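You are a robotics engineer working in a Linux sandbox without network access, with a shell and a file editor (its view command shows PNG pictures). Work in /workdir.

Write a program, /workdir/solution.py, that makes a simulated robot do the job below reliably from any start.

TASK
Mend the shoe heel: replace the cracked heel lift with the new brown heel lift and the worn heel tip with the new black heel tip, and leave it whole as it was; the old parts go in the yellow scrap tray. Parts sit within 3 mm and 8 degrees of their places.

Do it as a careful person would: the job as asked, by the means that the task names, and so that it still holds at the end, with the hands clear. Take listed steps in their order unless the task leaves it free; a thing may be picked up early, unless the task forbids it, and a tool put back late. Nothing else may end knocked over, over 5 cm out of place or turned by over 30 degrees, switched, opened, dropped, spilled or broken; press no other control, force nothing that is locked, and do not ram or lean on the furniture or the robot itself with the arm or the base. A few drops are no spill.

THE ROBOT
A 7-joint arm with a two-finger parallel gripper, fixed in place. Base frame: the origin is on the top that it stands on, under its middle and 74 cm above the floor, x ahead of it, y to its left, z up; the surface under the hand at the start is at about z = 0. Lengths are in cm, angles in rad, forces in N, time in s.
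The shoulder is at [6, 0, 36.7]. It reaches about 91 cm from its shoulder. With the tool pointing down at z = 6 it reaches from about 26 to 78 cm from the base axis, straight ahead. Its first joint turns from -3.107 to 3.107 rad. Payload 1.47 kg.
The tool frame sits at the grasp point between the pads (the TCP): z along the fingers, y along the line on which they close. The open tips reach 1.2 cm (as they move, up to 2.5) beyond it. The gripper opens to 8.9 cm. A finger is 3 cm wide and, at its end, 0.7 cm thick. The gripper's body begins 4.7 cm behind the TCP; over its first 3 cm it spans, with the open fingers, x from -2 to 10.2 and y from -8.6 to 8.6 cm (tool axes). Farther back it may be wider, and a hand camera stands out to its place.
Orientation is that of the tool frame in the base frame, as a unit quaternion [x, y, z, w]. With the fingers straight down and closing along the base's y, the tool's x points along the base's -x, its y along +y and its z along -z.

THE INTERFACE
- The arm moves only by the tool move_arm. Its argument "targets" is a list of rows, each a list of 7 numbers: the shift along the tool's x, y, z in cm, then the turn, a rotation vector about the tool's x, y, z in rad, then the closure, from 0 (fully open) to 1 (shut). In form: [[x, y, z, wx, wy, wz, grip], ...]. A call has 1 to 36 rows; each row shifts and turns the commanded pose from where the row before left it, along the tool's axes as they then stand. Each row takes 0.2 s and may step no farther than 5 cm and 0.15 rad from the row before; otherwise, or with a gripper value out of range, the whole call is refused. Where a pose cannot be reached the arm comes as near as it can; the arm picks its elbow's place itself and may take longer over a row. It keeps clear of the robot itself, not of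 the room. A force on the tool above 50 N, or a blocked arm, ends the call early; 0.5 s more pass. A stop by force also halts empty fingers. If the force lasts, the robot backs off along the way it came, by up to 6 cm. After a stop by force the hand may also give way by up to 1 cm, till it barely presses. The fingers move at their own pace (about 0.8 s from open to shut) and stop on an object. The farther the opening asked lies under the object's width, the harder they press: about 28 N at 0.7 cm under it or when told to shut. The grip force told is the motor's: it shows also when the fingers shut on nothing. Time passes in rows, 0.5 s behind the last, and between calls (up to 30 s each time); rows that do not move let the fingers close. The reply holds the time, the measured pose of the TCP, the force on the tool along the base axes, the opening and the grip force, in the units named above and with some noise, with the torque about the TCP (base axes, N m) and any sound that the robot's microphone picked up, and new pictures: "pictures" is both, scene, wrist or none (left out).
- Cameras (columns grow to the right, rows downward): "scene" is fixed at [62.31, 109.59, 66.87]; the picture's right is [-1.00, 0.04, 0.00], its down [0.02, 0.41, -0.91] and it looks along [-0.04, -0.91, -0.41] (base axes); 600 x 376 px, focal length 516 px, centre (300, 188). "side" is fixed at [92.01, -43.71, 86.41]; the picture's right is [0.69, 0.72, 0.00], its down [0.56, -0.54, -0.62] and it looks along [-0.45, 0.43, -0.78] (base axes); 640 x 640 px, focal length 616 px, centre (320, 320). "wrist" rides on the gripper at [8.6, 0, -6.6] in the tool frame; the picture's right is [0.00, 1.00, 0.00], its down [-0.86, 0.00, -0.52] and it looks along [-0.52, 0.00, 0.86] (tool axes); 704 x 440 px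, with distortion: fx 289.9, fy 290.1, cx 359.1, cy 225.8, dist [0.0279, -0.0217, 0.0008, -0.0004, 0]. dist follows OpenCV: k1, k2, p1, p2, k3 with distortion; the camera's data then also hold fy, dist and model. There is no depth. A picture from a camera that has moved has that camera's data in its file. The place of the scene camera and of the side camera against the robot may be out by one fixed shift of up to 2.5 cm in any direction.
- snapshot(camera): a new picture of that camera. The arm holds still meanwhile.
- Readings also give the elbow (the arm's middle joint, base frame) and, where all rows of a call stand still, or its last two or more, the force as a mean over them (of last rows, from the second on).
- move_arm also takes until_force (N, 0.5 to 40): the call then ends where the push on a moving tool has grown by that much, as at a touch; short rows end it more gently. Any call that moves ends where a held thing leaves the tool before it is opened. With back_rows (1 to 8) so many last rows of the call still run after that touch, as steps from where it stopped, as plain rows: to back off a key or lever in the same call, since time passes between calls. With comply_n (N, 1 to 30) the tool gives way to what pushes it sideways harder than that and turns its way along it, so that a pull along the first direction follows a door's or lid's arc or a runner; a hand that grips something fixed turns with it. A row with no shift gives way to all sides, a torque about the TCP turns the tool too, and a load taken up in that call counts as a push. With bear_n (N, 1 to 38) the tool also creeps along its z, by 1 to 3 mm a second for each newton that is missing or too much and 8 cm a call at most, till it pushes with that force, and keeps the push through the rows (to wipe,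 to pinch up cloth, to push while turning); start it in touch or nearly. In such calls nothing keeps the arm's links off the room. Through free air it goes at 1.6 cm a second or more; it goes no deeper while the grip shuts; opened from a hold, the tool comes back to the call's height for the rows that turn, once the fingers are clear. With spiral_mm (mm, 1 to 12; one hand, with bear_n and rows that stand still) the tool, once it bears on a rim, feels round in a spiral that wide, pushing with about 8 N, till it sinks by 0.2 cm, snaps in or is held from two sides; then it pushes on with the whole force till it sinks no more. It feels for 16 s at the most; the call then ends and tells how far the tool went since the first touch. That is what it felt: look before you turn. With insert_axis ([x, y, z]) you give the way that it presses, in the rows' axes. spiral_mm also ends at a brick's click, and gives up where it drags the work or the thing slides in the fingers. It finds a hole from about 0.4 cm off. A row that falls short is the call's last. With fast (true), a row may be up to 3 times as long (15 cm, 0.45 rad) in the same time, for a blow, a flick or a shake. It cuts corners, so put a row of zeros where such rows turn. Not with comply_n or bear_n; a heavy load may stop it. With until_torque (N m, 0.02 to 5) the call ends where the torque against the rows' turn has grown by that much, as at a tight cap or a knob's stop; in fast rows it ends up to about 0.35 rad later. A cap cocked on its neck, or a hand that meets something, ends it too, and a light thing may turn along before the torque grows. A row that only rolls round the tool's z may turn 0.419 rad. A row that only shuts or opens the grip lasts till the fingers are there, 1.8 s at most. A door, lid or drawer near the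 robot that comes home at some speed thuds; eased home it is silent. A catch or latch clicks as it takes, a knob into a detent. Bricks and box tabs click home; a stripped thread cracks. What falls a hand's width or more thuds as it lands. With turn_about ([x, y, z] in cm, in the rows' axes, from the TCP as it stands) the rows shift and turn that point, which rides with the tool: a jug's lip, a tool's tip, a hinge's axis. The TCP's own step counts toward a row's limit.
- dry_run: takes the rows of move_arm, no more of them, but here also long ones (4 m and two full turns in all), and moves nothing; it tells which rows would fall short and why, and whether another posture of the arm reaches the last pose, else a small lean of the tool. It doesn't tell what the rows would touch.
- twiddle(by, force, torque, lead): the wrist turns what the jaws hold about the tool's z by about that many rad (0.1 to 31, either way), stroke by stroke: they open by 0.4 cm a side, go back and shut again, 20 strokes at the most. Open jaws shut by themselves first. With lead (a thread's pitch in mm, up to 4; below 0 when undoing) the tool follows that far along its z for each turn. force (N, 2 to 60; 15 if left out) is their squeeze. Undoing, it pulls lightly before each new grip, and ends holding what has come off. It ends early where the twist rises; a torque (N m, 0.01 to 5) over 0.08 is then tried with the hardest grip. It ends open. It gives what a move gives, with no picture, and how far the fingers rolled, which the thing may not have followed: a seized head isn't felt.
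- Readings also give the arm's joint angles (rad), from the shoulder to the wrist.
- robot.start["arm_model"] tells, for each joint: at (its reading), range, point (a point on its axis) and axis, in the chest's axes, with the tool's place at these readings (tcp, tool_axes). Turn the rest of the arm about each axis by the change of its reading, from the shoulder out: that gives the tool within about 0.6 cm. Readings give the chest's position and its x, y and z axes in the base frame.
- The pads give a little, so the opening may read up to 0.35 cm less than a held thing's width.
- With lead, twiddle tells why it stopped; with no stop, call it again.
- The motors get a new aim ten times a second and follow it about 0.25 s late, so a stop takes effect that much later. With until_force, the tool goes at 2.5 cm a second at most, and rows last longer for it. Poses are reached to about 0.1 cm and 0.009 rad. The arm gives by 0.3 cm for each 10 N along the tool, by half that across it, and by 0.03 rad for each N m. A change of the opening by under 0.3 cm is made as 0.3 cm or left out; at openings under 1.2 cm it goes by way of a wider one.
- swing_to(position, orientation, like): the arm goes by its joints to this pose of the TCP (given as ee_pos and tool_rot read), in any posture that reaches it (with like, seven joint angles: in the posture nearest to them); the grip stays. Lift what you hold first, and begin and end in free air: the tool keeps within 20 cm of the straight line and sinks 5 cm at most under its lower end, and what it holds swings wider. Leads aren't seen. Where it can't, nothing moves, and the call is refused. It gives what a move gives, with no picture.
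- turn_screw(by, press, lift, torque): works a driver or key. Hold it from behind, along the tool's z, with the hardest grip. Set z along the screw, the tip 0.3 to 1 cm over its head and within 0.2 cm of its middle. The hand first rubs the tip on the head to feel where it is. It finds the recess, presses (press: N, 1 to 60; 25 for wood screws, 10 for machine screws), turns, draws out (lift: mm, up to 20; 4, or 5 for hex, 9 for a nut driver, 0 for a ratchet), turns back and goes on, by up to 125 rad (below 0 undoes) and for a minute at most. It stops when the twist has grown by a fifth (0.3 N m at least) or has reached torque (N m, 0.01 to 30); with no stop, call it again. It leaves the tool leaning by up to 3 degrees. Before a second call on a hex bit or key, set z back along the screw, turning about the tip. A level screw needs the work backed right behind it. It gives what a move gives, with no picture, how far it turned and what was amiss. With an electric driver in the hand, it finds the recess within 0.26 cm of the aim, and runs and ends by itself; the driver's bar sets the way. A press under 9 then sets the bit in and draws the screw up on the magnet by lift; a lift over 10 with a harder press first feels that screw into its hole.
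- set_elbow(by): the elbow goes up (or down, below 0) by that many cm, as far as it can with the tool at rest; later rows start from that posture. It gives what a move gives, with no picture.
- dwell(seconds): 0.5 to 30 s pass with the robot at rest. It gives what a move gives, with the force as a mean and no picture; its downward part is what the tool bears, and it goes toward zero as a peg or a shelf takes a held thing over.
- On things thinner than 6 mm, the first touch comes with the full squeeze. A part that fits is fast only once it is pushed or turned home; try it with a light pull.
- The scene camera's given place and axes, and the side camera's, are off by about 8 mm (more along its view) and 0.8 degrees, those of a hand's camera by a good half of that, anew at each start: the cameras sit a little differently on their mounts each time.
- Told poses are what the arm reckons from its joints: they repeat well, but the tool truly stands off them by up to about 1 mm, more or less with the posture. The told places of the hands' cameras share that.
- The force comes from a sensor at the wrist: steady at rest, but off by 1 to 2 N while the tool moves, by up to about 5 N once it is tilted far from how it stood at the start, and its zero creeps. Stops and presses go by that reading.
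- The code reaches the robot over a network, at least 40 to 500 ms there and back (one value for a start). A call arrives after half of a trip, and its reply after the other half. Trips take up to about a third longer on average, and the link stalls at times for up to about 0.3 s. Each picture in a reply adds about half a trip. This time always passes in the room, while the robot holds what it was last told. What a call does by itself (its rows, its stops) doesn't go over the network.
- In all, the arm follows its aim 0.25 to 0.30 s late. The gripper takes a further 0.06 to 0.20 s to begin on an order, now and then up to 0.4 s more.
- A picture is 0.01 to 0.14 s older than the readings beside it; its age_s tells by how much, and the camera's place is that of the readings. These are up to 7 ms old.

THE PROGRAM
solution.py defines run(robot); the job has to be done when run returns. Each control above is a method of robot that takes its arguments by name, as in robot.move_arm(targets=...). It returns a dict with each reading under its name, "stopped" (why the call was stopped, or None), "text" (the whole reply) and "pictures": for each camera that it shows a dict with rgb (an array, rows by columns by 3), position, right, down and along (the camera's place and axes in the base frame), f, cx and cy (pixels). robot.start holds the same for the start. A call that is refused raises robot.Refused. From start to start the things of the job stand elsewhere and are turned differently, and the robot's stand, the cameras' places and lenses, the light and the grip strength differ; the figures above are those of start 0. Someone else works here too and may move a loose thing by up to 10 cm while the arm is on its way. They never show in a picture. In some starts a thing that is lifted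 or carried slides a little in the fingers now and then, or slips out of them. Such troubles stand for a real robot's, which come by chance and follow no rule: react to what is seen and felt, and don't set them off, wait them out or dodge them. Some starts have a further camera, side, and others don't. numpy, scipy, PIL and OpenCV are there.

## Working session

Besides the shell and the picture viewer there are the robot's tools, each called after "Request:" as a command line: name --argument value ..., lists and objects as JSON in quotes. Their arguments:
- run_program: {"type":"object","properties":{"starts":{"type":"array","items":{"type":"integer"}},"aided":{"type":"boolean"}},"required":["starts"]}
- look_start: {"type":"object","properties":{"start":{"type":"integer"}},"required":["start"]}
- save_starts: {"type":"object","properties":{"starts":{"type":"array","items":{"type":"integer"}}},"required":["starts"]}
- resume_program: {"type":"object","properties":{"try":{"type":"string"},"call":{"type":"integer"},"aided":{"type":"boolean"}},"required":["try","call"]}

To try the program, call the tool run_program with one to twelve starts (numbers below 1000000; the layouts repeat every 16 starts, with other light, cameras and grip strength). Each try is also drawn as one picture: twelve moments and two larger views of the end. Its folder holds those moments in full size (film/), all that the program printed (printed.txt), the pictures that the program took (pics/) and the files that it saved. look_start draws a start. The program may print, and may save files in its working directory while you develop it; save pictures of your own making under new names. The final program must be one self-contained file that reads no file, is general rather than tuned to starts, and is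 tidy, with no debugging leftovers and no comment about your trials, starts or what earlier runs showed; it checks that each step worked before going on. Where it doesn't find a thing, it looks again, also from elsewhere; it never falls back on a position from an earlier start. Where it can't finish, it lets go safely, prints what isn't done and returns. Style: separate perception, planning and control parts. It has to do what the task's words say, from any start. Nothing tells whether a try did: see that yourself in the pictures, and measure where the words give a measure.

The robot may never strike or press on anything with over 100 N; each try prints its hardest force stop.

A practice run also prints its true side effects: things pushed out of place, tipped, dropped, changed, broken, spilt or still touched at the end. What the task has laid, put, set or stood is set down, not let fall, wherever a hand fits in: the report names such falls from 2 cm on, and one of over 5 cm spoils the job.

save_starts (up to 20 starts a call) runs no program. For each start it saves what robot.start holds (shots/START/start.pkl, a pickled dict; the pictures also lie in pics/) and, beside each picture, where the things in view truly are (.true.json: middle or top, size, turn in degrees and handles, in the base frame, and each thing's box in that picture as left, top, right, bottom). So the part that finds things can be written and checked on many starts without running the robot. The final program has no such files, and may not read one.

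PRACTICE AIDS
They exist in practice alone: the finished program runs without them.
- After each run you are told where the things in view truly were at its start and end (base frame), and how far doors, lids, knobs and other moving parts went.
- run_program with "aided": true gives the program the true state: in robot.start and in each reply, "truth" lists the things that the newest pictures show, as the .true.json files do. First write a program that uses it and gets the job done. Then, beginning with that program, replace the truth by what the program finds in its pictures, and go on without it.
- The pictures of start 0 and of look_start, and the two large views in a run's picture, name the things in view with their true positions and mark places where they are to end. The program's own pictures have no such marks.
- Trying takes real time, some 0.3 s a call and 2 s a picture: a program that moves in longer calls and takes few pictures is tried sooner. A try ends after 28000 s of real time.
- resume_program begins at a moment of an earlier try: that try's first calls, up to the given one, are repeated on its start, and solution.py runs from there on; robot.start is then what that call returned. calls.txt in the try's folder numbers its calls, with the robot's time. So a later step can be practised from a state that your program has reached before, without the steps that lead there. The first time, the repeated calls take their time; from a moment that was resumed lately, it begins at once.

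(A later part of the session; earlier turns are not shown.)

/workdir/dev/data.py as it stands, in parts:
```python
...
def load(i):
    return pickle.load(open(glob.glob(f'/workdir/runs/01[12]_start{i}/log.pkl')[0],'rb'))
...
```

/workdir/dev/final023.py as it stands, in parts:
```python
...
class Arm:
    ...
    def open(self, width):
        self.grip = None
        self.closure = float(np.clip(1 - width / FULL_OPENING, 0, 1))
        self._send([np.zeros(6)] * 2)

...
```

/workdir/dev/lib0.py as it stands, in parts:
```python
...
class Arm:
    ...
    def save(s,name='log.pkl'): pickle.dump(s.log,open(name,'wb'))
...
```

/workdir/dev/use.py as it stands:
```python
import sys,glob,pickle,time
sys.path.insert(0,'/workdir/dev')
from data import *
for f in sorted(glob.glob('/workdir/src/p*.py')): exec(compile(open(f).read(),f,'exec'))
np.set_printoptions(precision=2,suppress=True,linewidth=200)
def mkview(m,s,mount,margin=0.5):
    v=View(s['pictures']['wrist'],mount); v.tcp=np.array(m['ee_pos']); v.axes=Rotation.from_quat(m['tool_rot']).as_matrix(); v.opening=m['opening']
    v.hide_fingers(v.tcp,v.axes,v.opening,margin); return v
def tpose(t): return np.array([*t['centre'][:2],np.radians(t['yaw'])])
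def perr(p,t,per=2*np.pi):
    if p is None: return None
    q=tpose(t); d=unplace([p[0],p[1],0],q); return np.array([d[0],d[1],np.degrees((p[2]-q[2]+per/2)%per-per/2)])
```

View /workdir/runs/023_start105/film.png

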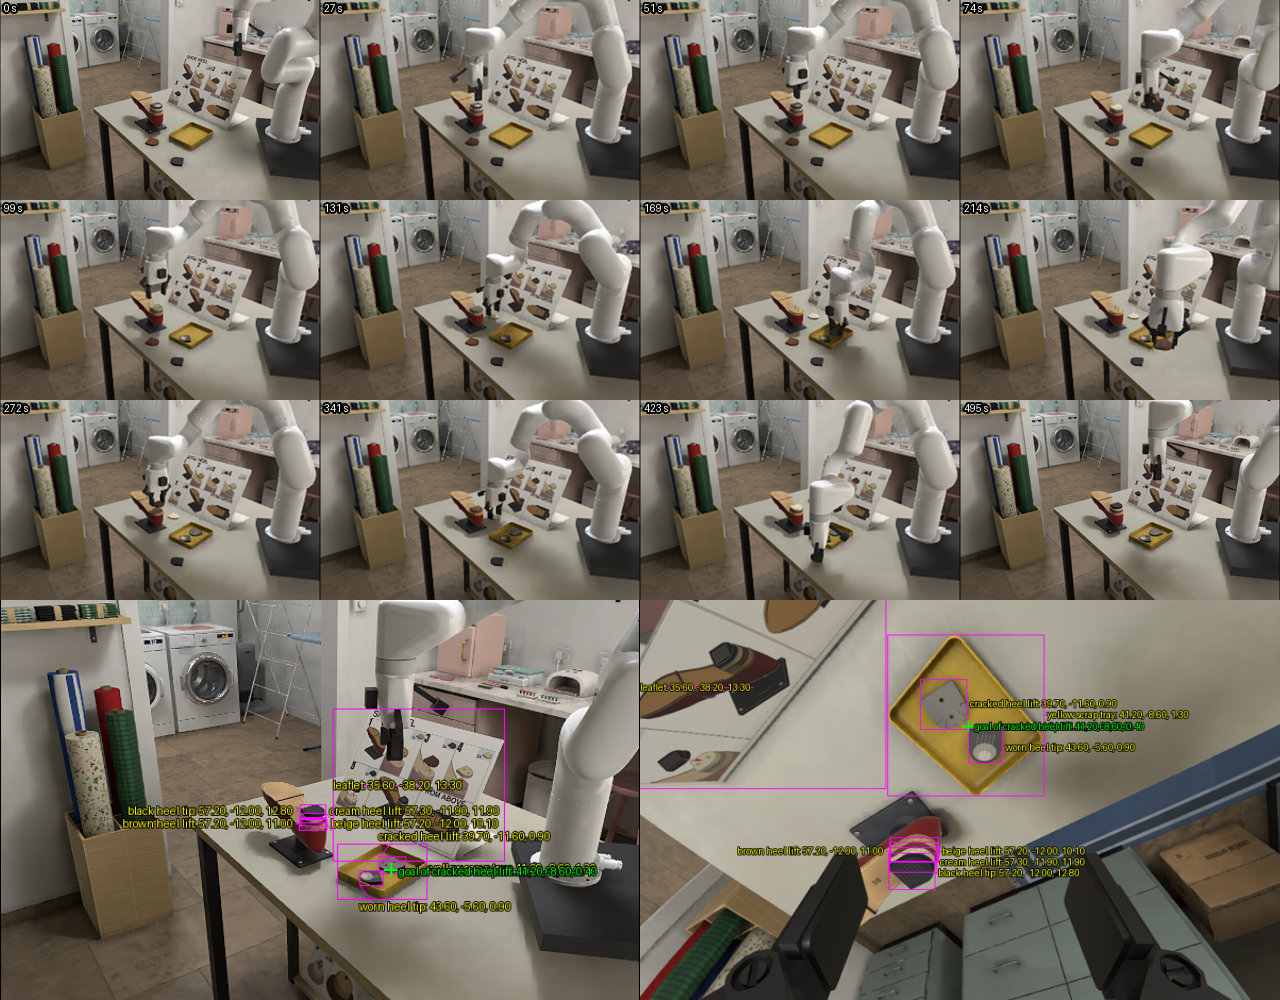

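Request:
run_program --starts '[112,113,114,115,200,217,234,251,268,285,302,319]' --aided false

```text
start 112: the program ran to its end; ended at 418 s after 196 calls; force stops 0; side effects: none; picture: runs/024_start112/film.png
truly, at the start (base frame, cm): beige heel lift middle [57.2, -4.9, 10.1], turned 135.0 degrees; brown heel lift middle [57.0, 5.2, 0.5], turned -22.0 degrees; cream heel lift middle [57.2, -4.9, 11.9], turned 135.0 degrees; black heel tip middle [40.9, 20.0, 0.5], turned -127.0 degrees; cracked heel lift middle [57.2, -4.9, 11.0], turned 135.0 degrees; worn heel tip middle [57.2, -4.9, 12.8], turned 135.0 degrees; heel scrap top [41.5, -3.0, 0.4], turned 135.0 degrees; yellow scrap tray middle [41.5, -3.0, 1.3], turned 135.0 degrees
truly, at the end (base frame, cm): beige heel lift middle [57.3, -4.9, 10.1], turned 135.0 degrees; brown heel lift middle [57.3, -4.9, 11.0], turned 135.0 degrees; cream heel lift middle [57.2, -4.8, 11.9], turned 134.0 degrees; black heel tip middle [57.2, -4.9, 12.8], turned 135.0 degrees; cracked heel lift middle [39.3, -5.6, 0.9], turned 30.0 degrees; worn heel tip middle [44.5, -0.3, 0.9], turned 15.0 degrees; heel scrap top [41.5, -3.0, 0.4], turned 135.0 degrees; yellow scrap tray middle [41.5, -3.0, 1.3], turned 135.0 degrees; leaflet middle [31.4, -36.1, 13.3], turned 122.0 degrees
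The heel is mended.

start 113: the program ran to its end; ended at 457 s after 204 calls; force stops 0; side effects: none; picture: runs/024_start113/film.png
truly, at the start (base frame, cm): beige heel lift middle [64.3, -12.0, 10.1], turned 135.0 degrees; brown heel lift middle [54.4, -4.0, 0.5], turned -142.0 degrees; cream heel lift middle [64.3, -12.0, 11.9], turned 135.0 degrees; black heel tip middle [44.0, -3.2, 0.5], turned 158.0 degrees; cracked heel lift middle [64.3, -12.0, 11.0], turned 135.0 degrees; worn heel tip middle [64.3, -12.0, 12.8], turned 135.0 degrees; heel scrap top [51.5, -24.6, 0.4], turned 108.0 degrees
truly, at the end (base frame, cm): beige heel lift middle [64.3, -12.0, 10.1], turned 135.0 degrees; brown heel lift middle [64.2, -12.0, 11.0], turned 135.0 degrees; cream heel lift middle [64.3, -12.0, 11.9], turned 135.0 degrees; black heel tip middle [64.3, -12.0, 12.8], turned 135.0 degrees; cracked heel lift middle [48.6, -25.5, 0.9], turned 34.0 degrees; worn heel tip middle [55.3, -23.3, 0.9], turned 49.0 degrees; heel scrap top [51.5, -24.6, 0.4], turned 108.0 degrees; yellow scrap tray middle [51.5, -24.6, 1.3], turned 108.0 degrees; leaflet middle [29.8, -36.9, 13.3], turned 138.0 degrees
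The heel is mended.

start 114: the program ran to its end; ended at 461 s after 215 calls; force stops 0; side effects: none; picture: runs/024_start114/film.png
truly, at the start (base frame, cm): beige heel lift middle [67.8, -1.3, 10.1], turned 135.0 degrees; brown heel lift middle [64.7, -15.0, 0.5], turned -101.0 degrees; cream heel lift middle [67.8, -1.3, 11.9], turned 135.0 degrees; black heel tip middle [56.0, 20.8, 0.5], turned -16.0 degrees; cracked heel lift middle [67.8, -1.3, 11.0], turned 135.0 degrees; worn heel tip middle [67.8, -1.4, 12.8], turned 135.0 degrees; heel scrap top [58.7, 1.7, 0.4], turned 134.0 degrees; yellow scrap tray middle [58.7, 1.7, 1.3], turned 134.0 degrees
truly, at the end (base frame, cm): beige heel lift middle [67.8, -1.4, 10.1], turned 135.0 degrees; brown heel lift middle [67.8, -1.4, 11.0], turned 135.0 degrees; cream heel lift middle [67.8, -1.3, 11.9], turned 135.0 degrees; black heel tip middle [67.8, -1.4, 12.8], turned 135.0 degrees; cracked heel lift middle [61.7, 4.2, 0.9], turned -47.0 degrees; worn heel tip middle [56.4, -0.9, 0.9], turned 29.0 degrees; heel scrap top [58.8, 1.7, 0.4], turned 134.0 degrees; yellow scrap tray middle [58.8, 1.7, 1.3], turned 134.0 degrees; leaflet middle [53.3, -33.4, 13.3], turned 137.0 degrees
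The heel is mended.

start 115: the program ran to its end; ended at 438 s after 206 calls; force stops 0; side effects: none; picture: runs/024_start115/film.png
truly, at the start (base frame, cm): beige heel lift middle [64.3, -4.9, 10.1], turned 135.0 degrees; brown heel lift middle [58.3, -11.6, 0.5], turned 93.0 degrees; cream heel lift middle [64.3, -4.9, 11.9], turned 135.0 degrees; black heel tip middle [57.7, 12.2, 0.5], turned 74.0 degrees; cracked heel lift middle [64.3, -4.9, 11.0], turned 135.0 degrees; worn heel tip middle [64.3, -4.9, 12.8], turned 135.0 degrees; heel scrap top [48.7, -0.2, 0.4], turned 126.0 degrees; yellow scrap tray middle [48.7, -0.2, 1.3], turned 126.0 degrees
truly, at the end (base frame, cm): beige heel lift middle [64.4, -4.9, 10.1], turned 135.0 degrees; brown heel lift middle [64.4, -4.9, 11.0], turned 135.0 degrees; cream heel lift middle [64.3, -4.8, 11.9], turned 135.0 degrees; black heel tip middle [64.3, -4.9, 12.8], turned 135.0 degrees; cracked heel lift middle [46.0, -2.5, 0.9], turned 20.0 degrees; worn heel tip middle [51.9, 2.0, 0.9], turned -10.0 degrees; heel scrap top [48.7, -0.2, 0.4], turned 126.0 degrees; yellow scrap tray middle [48.7, -0.2, 1.3], turned 126.0 degrees; leaflet middle [46.5, -38.5, 13.3], turned 144.0 degrees
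The heel is mended.

start 200: the program ran to its end; ended at 485 s after 215 calls; force stops 0; side effects: none; picture: runs/024_start200/film.png
truly, at the start (base frame, cm): beige heel lift middle [42.0, -43.9, 10.1], turned 90.0 degrees; brown heel lift middle [48.7, -40.6, 0.5], turned -62.0 degrees; cream heel lift middle [42.0, -43.9, 11.9], turned 90.0 degrees; black heel tip middle [50.2, -29.1, 0.5], turned -48.0 degrees; cracked heel lift middle [42.0, -43.9, 11.0], turned 90.0 degrees; worn heel tip middle [42.0, -43.9, 12.8], turned 90.0 degrees; heel scrap top [29.1, -29.4, 0.4], turned 92.0 degrees; leaflet middle [0.5, -39.2, 13.3], turned 74.0 degrees; yellow scrap tray middle [29.1, -29.4, 1.3], turned 92.0 degrees
truly, at the end (base frame, cm): beige heel lift middle [42.0, -43.9, 10.1], turned 90.0 degrees; brown heel lift middle [42.1, -43.9, 11.0], turned 91.0 degrees; cream heel lift middle [42.1, -43.9, 11.9], turned 90.0 degrees; black heel tip middle [42.0, -43.9, 12.8], turned 90.0 degrees; cracked heel lift middle [26.1, -29.7, 0.9], turned -12.0 degrees; worn heel tip middle [33.0, -29.2, 0.9], turned -27.0 degrees; heel scrap top [29.1, -29.4, 0.4], turned 92.0 degrees; yellow scrap tray middle [29.1, -29.4, 1.3], turned 92.0 degrees; leaflet middle [0.5, -39.2, 13.3], turned 74.0 degrees
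The heel is mended.

start 217: the program ran to its end; ended at 430 s after 202 calls; force stops 0; side effects: none; picture: runs/024_start217/film.png
truly, at the start (base frame, cm): beige heel lift middle [57.2, -12.0, 10.1], turned 135.0 degrees; brown heel lift middle [57.1, -1.1, 0.5], turned 165.0 degrees; cream heel lift middle [57.2, -12.0, 11.9], turned 135.0 degrees; black heel tip middle [45.3, 10.8, 0.5], turned -1.0 degrees; cracked heel lift middle [57.2, -12.0, 11.0], turned 135.0 degrees; worn heel tip middle [57.2, -12.0, 12.8], turned 135.0 degrees; heel scrap top [41.2, -8.6, 0.4], turned 147.0 degrees; yellow scrap tray middle [41.2, -8.6, 1.3], turned 147.0 degrees
truly, at the end (base frame, cm): beige heel lift middle [57.2, -12.0, 10.1], turned 135.0 degrees; brown heel lift middle [57.2, -12.0, 11.0], turned 135.0 degrees; cream heel lift middle [57.2, -12.0, 11.9], turned 135.0 degrees; black heel tip middle [57.2, -12.0, 12.8], turned 135.0 degrees; cracked heel lift middle [39.5, -11.6, 0.9], turned 42.0 degrees; worn heel tip middle [43.5, -5.6, 0.9], turned 12.0 degrees; heel scrap top [41.2, -8.6, 0.4], turned 147.0 degrees; yellow scrap tray middle [41.2, -8.6, 1.3], turned 147.0 degrees; leaflet middle [35.6, -38.2, 13.3], turned 141.0 degrees
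The heel is mended.

start 234: the program ran to its end; ended at 439 s after 210 calls; force stops 0; side effects: none; picture: runs/024_start234/film.png
truly, at the start (base frame, cm): beige heel lift middle [53.7, -8.4, 10.1], turned 135.0 degrees; brown heel lift middle [53.4, 2.6, 0.5], turned 29.0 degrees; cream heel lift middle [53.7, -8.4, 11.9], turned 135.0 degrees; black heel tip middle [40.7, 13.0, 0.5], turned 1.0 degrees; cracked heel lift middle [53.7, -8.4, 11.0], turned 135.0 degrees; worn heel tip middle [53.7, -8.4, 12.8], turned 135.0 degrees; heel scrap top [37.1, -5.7, 0.4], turned 109.0 degrees
truly, at the end (base frame, cm): beige heel lift middle [53.7, -8.4, 10.1], turned 137.0 degrees; brown heel lift middle [53.7, -8.4, 11.0], turned 137.0 degrees; cream heel lift middle [53.7, -8.3, 11.9], turned 135.0 degrees; black heel tip middle [53.7, -8.4, 12.8], turned 135.0 degrees; cracked heel lift middle [34.1, -6.8, 0.9], turned 20.0 degrees; worn heel tip middle [40.8, -4.4, 0.9], turned 20.0 degrees; heel scrap top [37.1, -5.7, 0.4], turned 109.0 degrees; yellow scrap tray middle [37.1, -5.7, 1.3], turned 109.0 degrees; leaflet middle [29.8, -36.4, 13.3], turned 150.0 degrees
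The heel is mended.

start 251: the program ran to its end; ended at 553 s after 218 calls; force stops 0; side effects: none; picture: runs/024_start251/film.png
truly, at the start (base frame, cm): beige heel lift middle [67.8, -1.3, 10.1], turned 135.0 degrees; brown heel lift middle [66.5, 11.7, 0.5], turned 52.0 degrees; cream heel lift middle [67.8, -1.3, 11.9], turned 135.0 degrees; black heel tip middle [44.5, 17.0, 0.5], turned 27.0 degrees; cracked heel lift middle [67.8, -1.3, 11.0], turned 135.0 degrees; worn heel tip middle [67.8, -1.4, 12.8], turned 135.0 degrees; heel scrap top [47.6, 3.1, 0.4], turned 135.0 degrees; leaflet middle [55.1, -32.4, 13.3], turned 141.0 degrees; yellow scrap tray middle [47.6, 3.1, 1.3], turned 135.0 degrees
truly, at the end (base frame, cm): beige heel lift middle [67.8, -1.4, 10.1], turned 135.0 degrees; brown heel lift middle [67.8, -1.3, 11.0], turned 134.0 degrees; cream heel lift middle [67.9, -1.3, 11.9], turned 135.0 degrees; black heel tip middle [67.8, -1.4, 12.8], turned 135.0 degrees; cracked heel lift middle [45.2, 0.5, 0.9], turned 30.0 degrees; worn heel tip middle [50.3, 5.5, 0.9], turned 30.0 degrees; heel scrap top [47.6, 3.1, 0.4], turned 135.0 degrees; yellow scrap tray middle [47.6, 3.1, 1.3], turned 135.0 degrees; leaflet middle [55.1, -32.4, 13.3], turned 141.0 degrees
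The heel is mended.

start 268: the program ran to its end; ended at 500 s after 188 calls; force stops 0; side effects: none; picture: runs/024_start268/film.png
truly, at the start (base frame, cm): beige heel lift middle [71.3, -4.9, 10.1], turned 135.0 degrees; brown heel lift middle [59.5, 17.5, 0.5], turned -77.0 degrees; cream heel lift middle [71.4, -4.9, 11.9], turned 135.0 degrees; black heel tip middle [63.6, -18.9, 0.5], turned 114.0 degrees; cracked heel lift middle [71.3, -4.9, 11.0], turned 135.0 degrees; worn heel tip middle [71.4, -4.9, 12.8], turned 135.0 degrees; heel scrap top [53.7, 0.8, 0.4], turned 147.0 degrees; leaflet middle [36.4, -23.0, 13.3], turned 124.0 degrees; yellow scrap tray middle [53.7, 0.8, 1.3], turned 147.0 degrees
truly, at the end (base frame, cm): beige heel lift middle [71.4, -4.9, 10.1], turned 135.0 degrees; brown heel lift middle [71.4, -4.9, 11.0], turned 135.0 degrees; cream heel lift middle [71.4, -4.9, 11.9], turned 135.0 degrees; black heel tip middle [71.4, -4.9, 12.8], turned 134.0 degrees; cracked heel lift middle [51.8, -2.1, 0.9], turned 42.0 degrees; worn heel tip middle [57.0, 4.2, 0.9], turned 27.0 degrees; heel scrap top [53.7, 0.8, 0.4], turned 147.0 degrees; yellow scrap tray middle [53.7, 0.8, 1.3], turned 147.0 degrees; leaflet middle [36.4, -23.0, 13.3], turned 124.0 degrees
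The heel is mended.

start 285: the program ran to its end; ended at 416 s after 206 calls; force stops 0; side effects: none; picture: runs/024_start285/film.png
truly, at the start (base frame, cm): beige heel lift middle [64.3, -4.9, 10.1], turned 135.0 degrees; brown heel lift middle [40.7, 7.1, 0.5], turned 109.0 degrees; cream heel lift middle [64.3, -4.9, 11.9], turned 135.0 degrees; black heel tip middle [60.5, 4.4, 0.5], turned 115.0 degrees; cracked heel lift middle [64.3, -4.9, 11.0], turned 135.0 degrees; worn heel tip middle [64.3, -4.9, 12.8], turned 135.0 degrees; heel scrap top [49.4, -7.2, 0.4], turned 119.0 degrees; leaflet middle [40.7, -36.0, 13.3], turned 151.0 degrees
truly, at the end (base frame, cm): beige heel lift middle [64.3, -4.9, 10.1], turned 134.0 degrees; brown heel lift middle [64.3, -4.9, 11.0], turned 136.0 degrees; cream heel lift middle [64.3, -4.9, 11.9], turned 135.0 degrees; black heel tip middle [64.3, -4.9, 12.8], turned 135.0 degrees; cracked heel lift middle [46.6, -8.9, 0.9], turned 14.0 degrees; worn heel tip middle [53.0, -5.4, 0.9], turned 14.0 degrees; heel scrap top [49.4, -7.2, 0.4], turned 119.0 degrees; yellow scrap tray middle [49.4, -7.2, 1.3], turned 119.0 degrees; leaflet middle [40.7, -36.0, 13.3], turned 151.0 degrees
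The heel is mended.

start 302: the program ran to its end; ended at 479 s after 216 calls; force stops 0; side effects: none; picture: runs/024_start302/film.png
truly, at the start (base frame, cm): beige heel lift middle [67.8, -1.3, 10.1], turned 135.0 degrees; brown heel lift middle [77.8, 3.5, 0.5], turned -120.0 degrees; cream heel lift middle [67.8, -1.3, 11.9], turned 135.0 degrees; black heel tip middle [45.5, 19.7, 0.5], turned 69.0 degrees; cracked heel lift middle [67.8, -1.3, 11.0], turned 135.0 degrees; worn heel tip middle [67.8, -1.4, 12.8], turned 135.0 degrees; heel scrap top [56.5, -0.8, 0.4], turned 172.0 degrees; yellow scrap tray middle [56.5, -0.8, 1.3], turned 172.0 degrees; leaflet middle [41.3, -23.3, 13.3], turned 123.0 degrees
truly, at the end (base frame, cm): beige heel lift middle [67.8, -1.3, 10.1], turned 134.0 degrees; brown heel lift middle [67.8, -1.3, 11.0], turned 135.0 degrees; cream heel lift middle [67.8, -1.4, 11.9], turned 135.0 degrees; black heel tip middle [67.8, -1.4, 12.8], turned 136.0 degrees; cracked heel lift middle [57.3, 2.5, 0.9], turned -84.0 degrees; worn heel tip middle [56.3, -4.6, 0.9], turned -54.0 degrees; heel scrap top [56.5, -0.8, 0.4], turned 172.0 degrees; yellow scrap tray middle [56.5, -0.8, 1.3], turned 172.0 degrees; leaflet middle [41.3, -23.3, 13.3], turned 123.0 degrees
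The heel is mended.

start 319: the program ran to its end; ended at 562 s after 237 calls; force stops 0; side effects: none; picture: runs/024_start319/film.png
truly, at the start (base frame, cm): beige heel lift middle [58.9, 17.0, 10.1], turned -180.0 degrees; brown heel lift middle [71.8, 24.7, 0.5], turned 91.0 degrees; cream heel lift middle [58.9, 17.0, 11.9], turned -180.0 degrees; black heel tip middle [52.6, 25.1, 0.5], turned -6.0 degrees; cracked heel lift middle [58.9, 17.0, 11.0], turned -180.0 degrees; worn heel tip middle [58.9, 17.0, 12.8], turned -180.0 degrees; heel scrap top [42.8, 7.8, 0.4], turned 161.0 degrees; yellow scrap tray middle [42.8, 7.8, 1.3], turned 161.0 degrees
truly, at the end (base frame, cm): beige heel lift middle [58.9, 17.1, 10.1], turned 180.0 degrees; brown heel lift middle [59.0, 17.1, 11.0], turned -180.0 degrees; cream heel lift middle [59.0, 17.1, 11.9], turned -180.0 degrees; black heel tip middle [58.9, 17.0, 12.8], turned -180.0 degrees; cracked heel lift middle [41.8, 4.6, 0.9], turned 56.0 degrees; worn heel tip middle [44.2, 11.5, 0.9], turned 40.0 degrees; heel scrap top [42.8, 7.8, 0.4], turned 161.0 degrees; yellow scrap tray middle [42.8, 7.8, 1.3], turned 161.0 degrees; leaflet middle [67.7, -21.4, 13.3], turned -178.0 degrees
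The heel is mended.
```

```bash
cd /workdir; sed -n 40,80p runs/023_start105/calls.txt | tr '\n' ';'; echo; ls runs/023_start105/pics | tr '\n' ' '
```

```text
40 72.2 s snapshot;41 73.8 s move_arm;42 80.8 s move_arm;43 85.4 s move_arm;44 87.0 s move_arm;45 88.7 s move_arm;46 91.3 s move_arm;47 92.7 s move_arm;48 92.9 s snapshot;49 94.8 s move_arm;50 99.2 s move_arm;51 102.3 s move_arm;52 104.5 s move_arm;53 105.7 s move_arm;54 106.8 s move_arm;55 108.0 s move_arm;56 109.2 s move_arm;57 110.4 s move_arm;58 112.2 s move_arm;59 113.5 s move_arm;60 115.9 s move_arm;61 123.0 s move_arm;62 127.2 s move_arm;63 128.8 s move_arm;64 130.6 s move_arm;65 133.2 s move_arm;66 134.5 s move_arm;67 136.7 s move_arm;68 140.3 s move_arm;69 142.6 s move_arm;70 143.8 s move_arm;71 145.0 s move_arm;72 146.2 s move_arm;73 147.3 s move_arm;74 149.7 s move_arm;75 151.1 s move_arm;76 155.5 s move_arm;77 155.7 s snapshot;78 158.0 s move_arm;79 165.0 s move_arm;80 169.1 s move_arm;
000_scene.json 000_scene.png 000_side.json 000_side.png 000_wrist.json 000_wrist.png 005_wrist.json 005_wrist.png 007_wrist.json 007_wrist.png 010_wrist.json 010_wrist.png 012_wrist.json 012_wrist.png 016_wrist.json 016_wrist.png 019_wrist.json 019_wrist.png 022_wrist.json 022_wrist.png 024_wrist.json 024_wrist.png 027_wrist.json 027_wrist.png 051_wrist.json 051_wrist.png 063_wrist.json 063_wrist.png 099_wrist.json 099_wrist.png 109_wrist.json 109_wrist.png 113_wrist.json 113_wrist.png 118_wrist.json 118_wrist.png 136_wrist.json 136_wrist.png 141_wrist.json 141_wrist.png 150_wrist.json 150_wrist.png 162_wrist.json 162_wrist.png 165_wrist.json 165_wrist.png 170_wrist.json 170_wrist.png 181_wrist.json 181_wrist.png 185_wrist.json 185_wrist.png 194_wrist.json 194_wrist.png 205_wrist.json 205_wrist.png 209_wrist.json 209_wrist.png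 211_wrist.json 211_wrist.png 213_wrist.json 213_wrist.png 215_wrist.json 215_wrist.png 217_wrist.json 217_wrist.png 219_wrist.json 219_wrist.png 222_wrist.json 222_wrist.png 226_wrist.json 226_wrist.png 235_wrist.json 235_wrist.png 246_wrist.json 246_wrist.png 271_wrist.json 271_wrist.png 273_wrist.json 273_wrist.png 
```

```bash
cd /workdir; python - <<'E'
from PIL import Image, ImageDraw
ns=['162','165','170','181','185','194','205','209','211']
W,H=469,293
im=Image.new('RGB',(3*W,3*H))
for i,n in enumerate(ns):
    p=Image.open(f'runs/023_start105/pics/{n}_wrist.png').convert('RGB').resize((W,H))
    ImageDraw.Draw(p).text((4,4),n,fill=(255,0,255))
    im.paste(p,((i%3)*W,(i//3)*H))
im.save('view/slip105.png')
E
grep -n snapshot runs/023_start105/calls.txt | tr '\n' ';' | cut -c1-1500; cat runs/02[34]_start*/printed.txt | sort | uniq -c
```

```text
4:4 5.8 s snapshot;6:6 8.0 s snapshot;8:8 14.3 s snapshot;10:10 16.4 s snapshot;13:13 23.5 s snapshot;15:15 27.0 s snapshot;17:17 32.5 s snapshot;19:19 36.0 s snapshot;21:21 37.8 s snapshot;40:40 72.2 s snapshot;48:48 92.9 s snapshot;77:77 155.7 s snapshot;85:85 177.2 s snapshot;88:88 187.3 s snapshot;92:92 197.7 s snapshot;107:107 235.0 s snapshot;111:111 248.2 s snapshot;119:119 265.3 s snapshot;129:129 288.2 s snapshot;132:132 293.7 s snapshot;136:136 306.2 s snapshot;146:146 326.4 s snapshot;150:150 338.8 s snapshot;158:158 353.6 s snapshot;168:168 373.8 s snapshot;171:171 379.7 s snapshot;173:173 383.6 s snapshot;175:175 389.9 s snapshot;177:177 393.1 s snapshot;179:179 396.4 s snapshot;181:181 399.2 s snapshot;183:183 401.6 s snapshot;187:187 412.9 s snapshot;195:195 433.1 s snapshot;205:205 451.4 s snapshot;229:229 487.5 s snapshot;231:231 492.3 s snapshot;
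      1 The cream heel lift slipped out of the fingers.
     24 The heel is mended.
```

View /workdir/view/slip105.png

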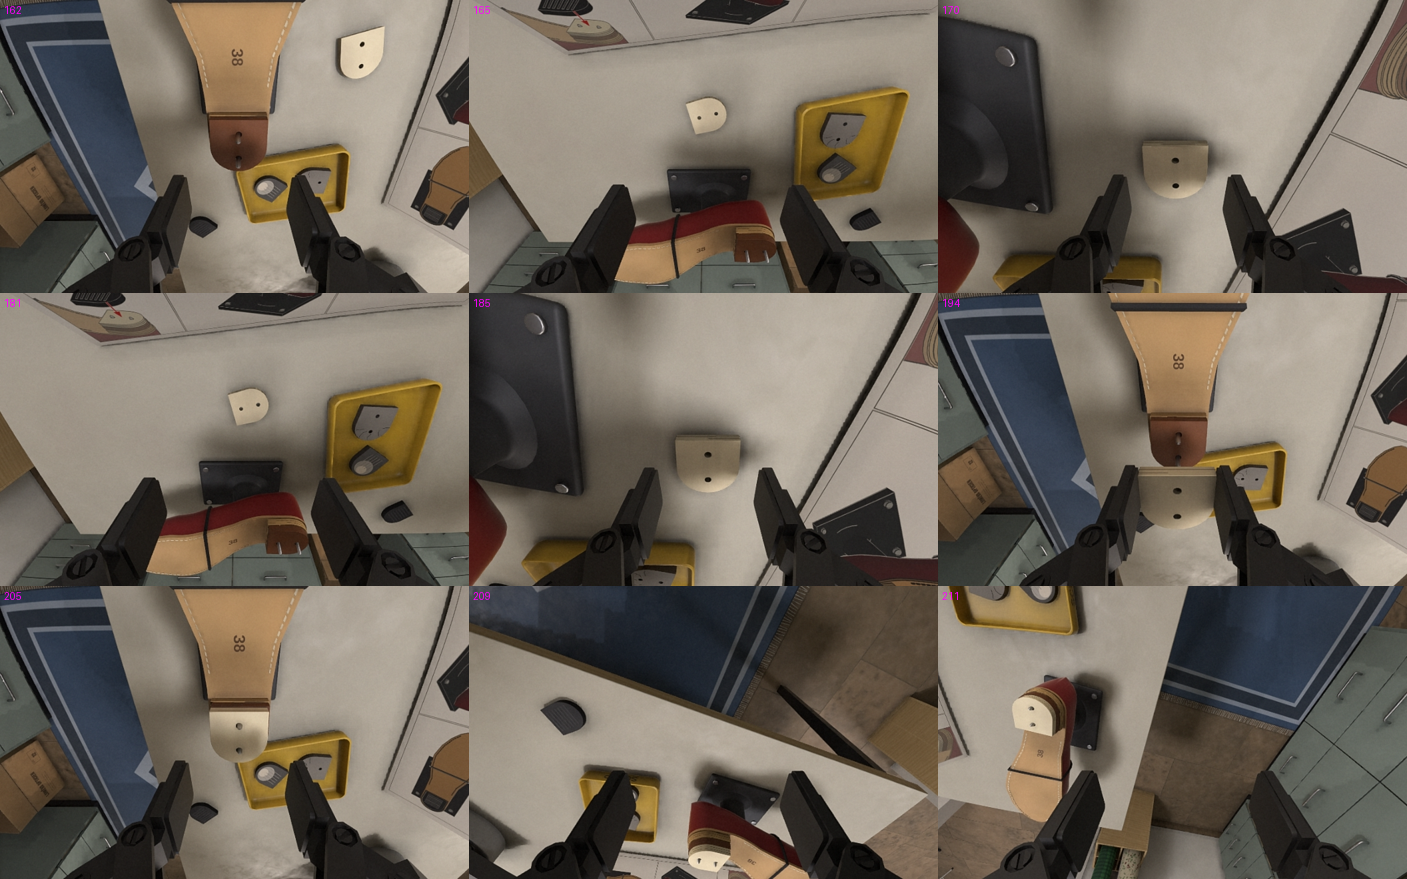

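View /workdir/runs/024_start319/film.png

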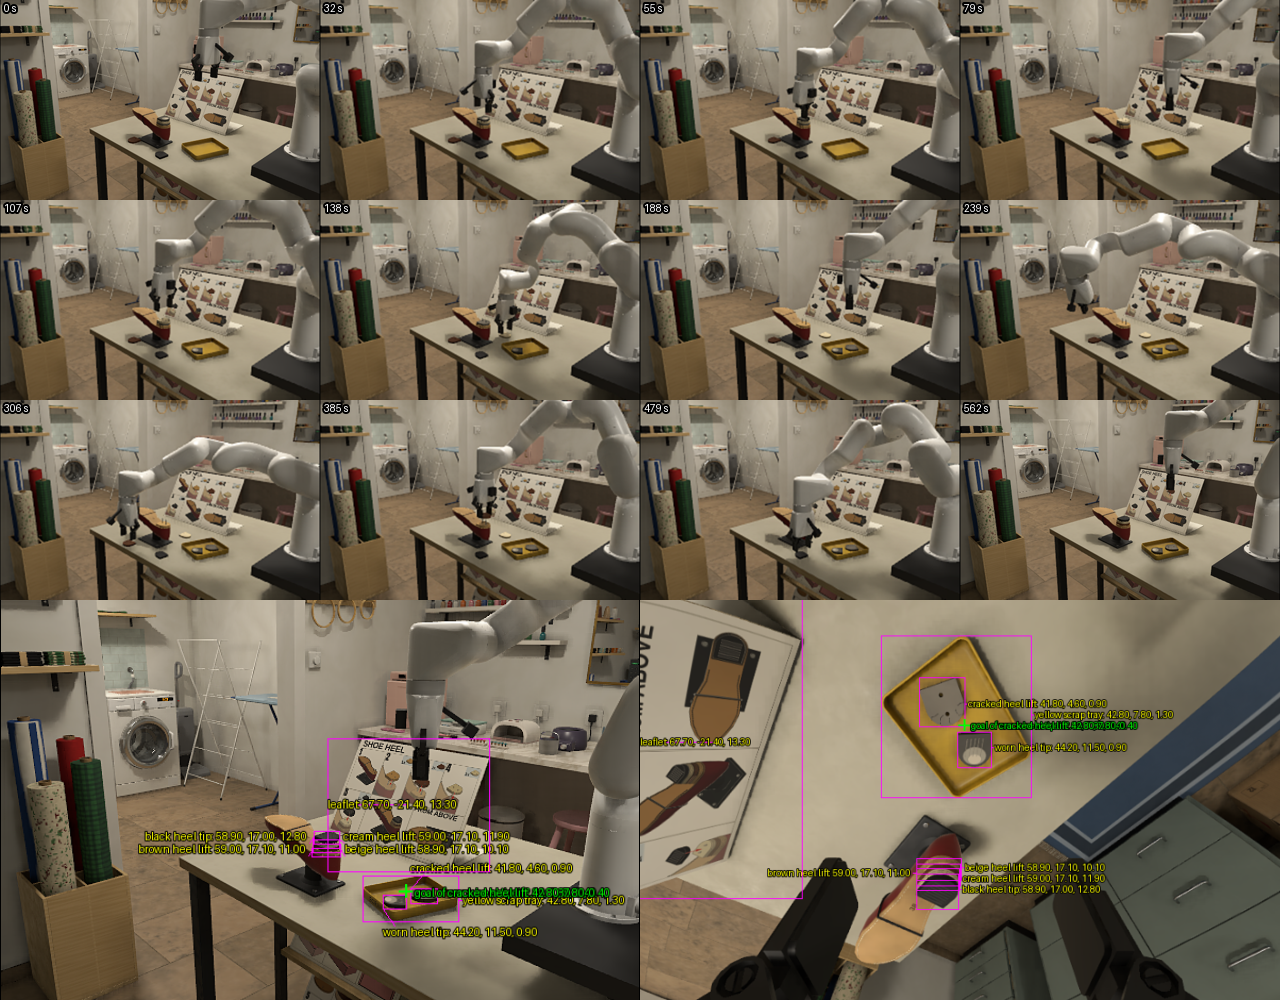

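```bash
cd /workdir; python - <<'E'
import json,numpy as np
for n in ['005','007','010','012','051','063','099','109','113','136','165','181','209','211','213','215','217','219','222','226']:
    j=json.load(open(f'runs/023_start105/pics/{n}_wrist.json'))
    p=np.array(j['position']);a=np.array(j['along'])
    h=-a[:2]/np.linalg.norm(a[:2])
    print(n,'tcp',np.round(np.r_[p[:2]-8.6*h,p[2]-6.6],1),'yaw',round(np.degrees(np.arctan2(h[1],h[0]))))
E
cat dev/rep.py | head -60; cat dev/dbg.py
```

```text
005 tcp [ 32.5 -16.9  36. ] yaw -104
007 tcp [ 42.2 -11.1  36. ] yaw -104
010 tcp [37.5  2.6 35.9] yaw 76
012 tcp [43.3 -7.2 35.9] yaw 76
051 tcp [40.3 -9.  22. ] yaw -168
063 tcp [40.6 -8.9 21.9] yaw -168
099 tcp [40.5 -8.9 22. ] yaw -168
109 tcp [40.6 -8.9 22. ] yaw -169
113 tcp [57.1 -0.2 18.8] yaw 91
136 tcp [34.8 24.3 19. ] yaw 122
165 tcp [ 50.5 -27.5  19. ] yaw -135
181 tcp [ 50.7 -27.6  19. ] yaw -135
209 tcp [65.3  5.9 19. ] yaw 66
211 tcp [63.9  5.5 27.9] yaw 152
213 tcp [65.8  4.5 27.9] yaw -20
215 tcp [ 69.3 -11.4  30. ] yaw 45
217 tcp [54.1 -2.5 29.9] yaw 108
219 tcp [42.6  8.7 29.9] yaw 125
222 tcp [44.9 11.7 18.9] yaw 117
226 tcp [44.6 10.7  5.5] yaw 178
from use import *
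import os
class Refused(Exception): pass
class End(Exception): pass
class Replay:
    Refused=Refused
    def __init__(s,path): s.start,s.calls=pickle.load(open(path+'/calls.pkl','rb')); s.k=0
    def __getattr__(s,n):
        def g(**k):
            if s.k>=len(s.calls) or s.calls[s.k][0]!=n: raise End(f'diverged at {s.k}')
            s.k+=1; return s.calls[s.k-1][2]
        return g
def snaps(path):
    """(call index, last move reply, snapshot reply)"""
    st,calls=pickle.load(open(path+'/calls.pkl','rb')); last=st; out=[]
    for k,(n,kw,r) in enumerate(calls):
        if n=='snapshot': out.append((k+1,last,r))
        else: last=r
    return out
def context(path):
    """mount, table, heel, board, tray from the first pictures of a log"""
    f=path+'/ctx.pkl'
    if os.path.exists(f): return pickle.load(open(f,'rb'))
    S=snaps(path); mount=np.zeros(6); V=[mkview(m,s,mount) for k,m,s in S[:4]]
    c=np.mean([v.tcp for v in V],0); tab=table_colour(V,c); tray=find_tray(V,tab,c,25); heel=find_shoe(V,tab,tray,30)
    H=[(v,find_heel_tip(v,heel)) for v in (mkview(m,s,mount) for k,m,s in S[4:9])]; H=[h for h in H if h[1]]
    heel=calibrate([h[0] for h in H],[h[1] for h in H],13.2).pose
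    ctx=dict(mount=mount,table=tab,heel=heel,board=find_board(V,heel),tray=tray); pickle.dump(ctx,open(f,'wb')); return ctx
def masked(m,s,c):
    v=mkview(m,s,c['mount'],0.15); hide_shoe(v,c['heel']); a=c['board'][(c['board']-v.origin)@v.camera()[1][:,2]>3]
    if len(a): v.hide(a)
    return v
PARTS={p.name:p for p in (WORN,BLACK,CREAM,CRACKED,BROWN)}

# ---- development wrapper ----
import pickle as _pk, traceback as _tb, time as _tm
_run=run; np.set_printoptions(suppress=True,linewidth=200)
class _Rec:
    def __init__(s,robot):
        s._r=robot; s.start=robot.start; s.Refused=robot.Refused; s.calls=[]; s.T={}; s.notes=[]; s.last=robot.start
    def __getattr__(s,n):
        f=getattr(s._r,n)
        def g(**k):
            r=f(**k); s.calls.append((n,k,r))
            if 'ee_pos' in r: s.last=r
            for t in r.get('truth',[]) if n=='snapshot' else []: s.T[t['name']]=t
            return r
        return g
def _f(x):
    if isinstance(x,Part): return x.name.split()[0]
    if isinstance(x,Fit): return f"Fit({np.round(x.foot,2)} {np.degrees(x.pose[2]):.1f} s{x.support:.2f} v{x.in_sight:.2f})"
    if isinstance(x,Hand): return f"Hand({np.round(x.tcp,2)} {np.degrees(x.yaw):.0f} {np.degrees(x.lean):.0f})"
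    if isinstance(x,View): return 'view'
    if isinstance(x,dict): return '{'+', '.join(_f(k)+':'+_f(v) for k,v in x.items())+'}'
    if isinstance(x,(tuple,list,set)): return '('+', '.join(map(_f,x))+')' if len(x)<5 else '[..]'
    if isinstance(x,np.ndarray): return str(np.round(x,2)) if x.size<8 else 'arr'
    if isinstance(x,(float,np.floating)): return f'{x:.2f}'
    if callable(x): return x.__name__
    return str(x) if isinstance(x,(str,int,bool,np.bool_,type(None))) else ''
def run(robot):
    rec=_Rec(robot); depth=[0]; undo=[]
    def note(t): rec.notes.append(f"[{len(rec.calls)} t{rec.last['time']:.0f}] "+' '*depth[0]+t)
    def trace(owner,name,show=True):
        f=owner[name] if isinstance(owner,dict) else getattr(owner,name)
        def g(*a,**k):
            if show: note(name+' '+' '.join(map(_f,a))[:150])
            depth[0]+=1
            try: r=f(*a,**k)
            except Exception as e: depth[0]-=1; note(f'{name} raised {e!r}'); raise
            depth[0]-=1
            if r is not None or not show:
                t=''
                if name in('find_near','find_held'):
                    T=rec.T.get(a[1].name); t=f" {_f(a[1])} exp {_f(a[2])}"+(f" truth {T['centre']} {T['yaw']} {T['tilt']}" if T else '')
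                if name in('lower','strain','feel_round'): t=f" tcp {rec.last['ee_pos']} F {rec.last['wrist_force']}"
                note(f'{name} -> {_f(r)}{t}')
            return r
        g.__name__=name; undo.append((owner,name,f))
        if isinstance(owner,dict): owner[name]=g
        else: setattr(owner,name,g)
    for n,f in list(vars(Repair).items()):
        if callable(f) and n not in('__init__','steps','mask','obstacles','tray_contents','seat_of','views_of','look_at','note_parts','sees','surveys','let_go'): trace(Repair,n)
    for n in ('lower','strain','touch','unwind','feel_round'): trace(Arm,n,False)
    for n in ('find_near','find_held','plan_drag','find_parts','find_tray','find_shoe','calibrate','plan_grasp'): trace(globals(),n,False)
    try: _run(rec)
    except Exception: note(_tb.format_exc()); print(_tb.format_exc()[-600:])
    for o,n,f in undo:
        if isinstance(o,dict): o[n]=f
        else: setattr(o,n,f)
    if not globals().get('REPLAY'):
        _pk.dump((robot.start,rec.calls),open('calls.pkl','wb')); open('notes.txt','w').write('\n'.join(rec.notes)+'\n')
    else: robot.notes=rec.notes
    print('calls',len(rec.calls),'time',rec.last['time'])
```

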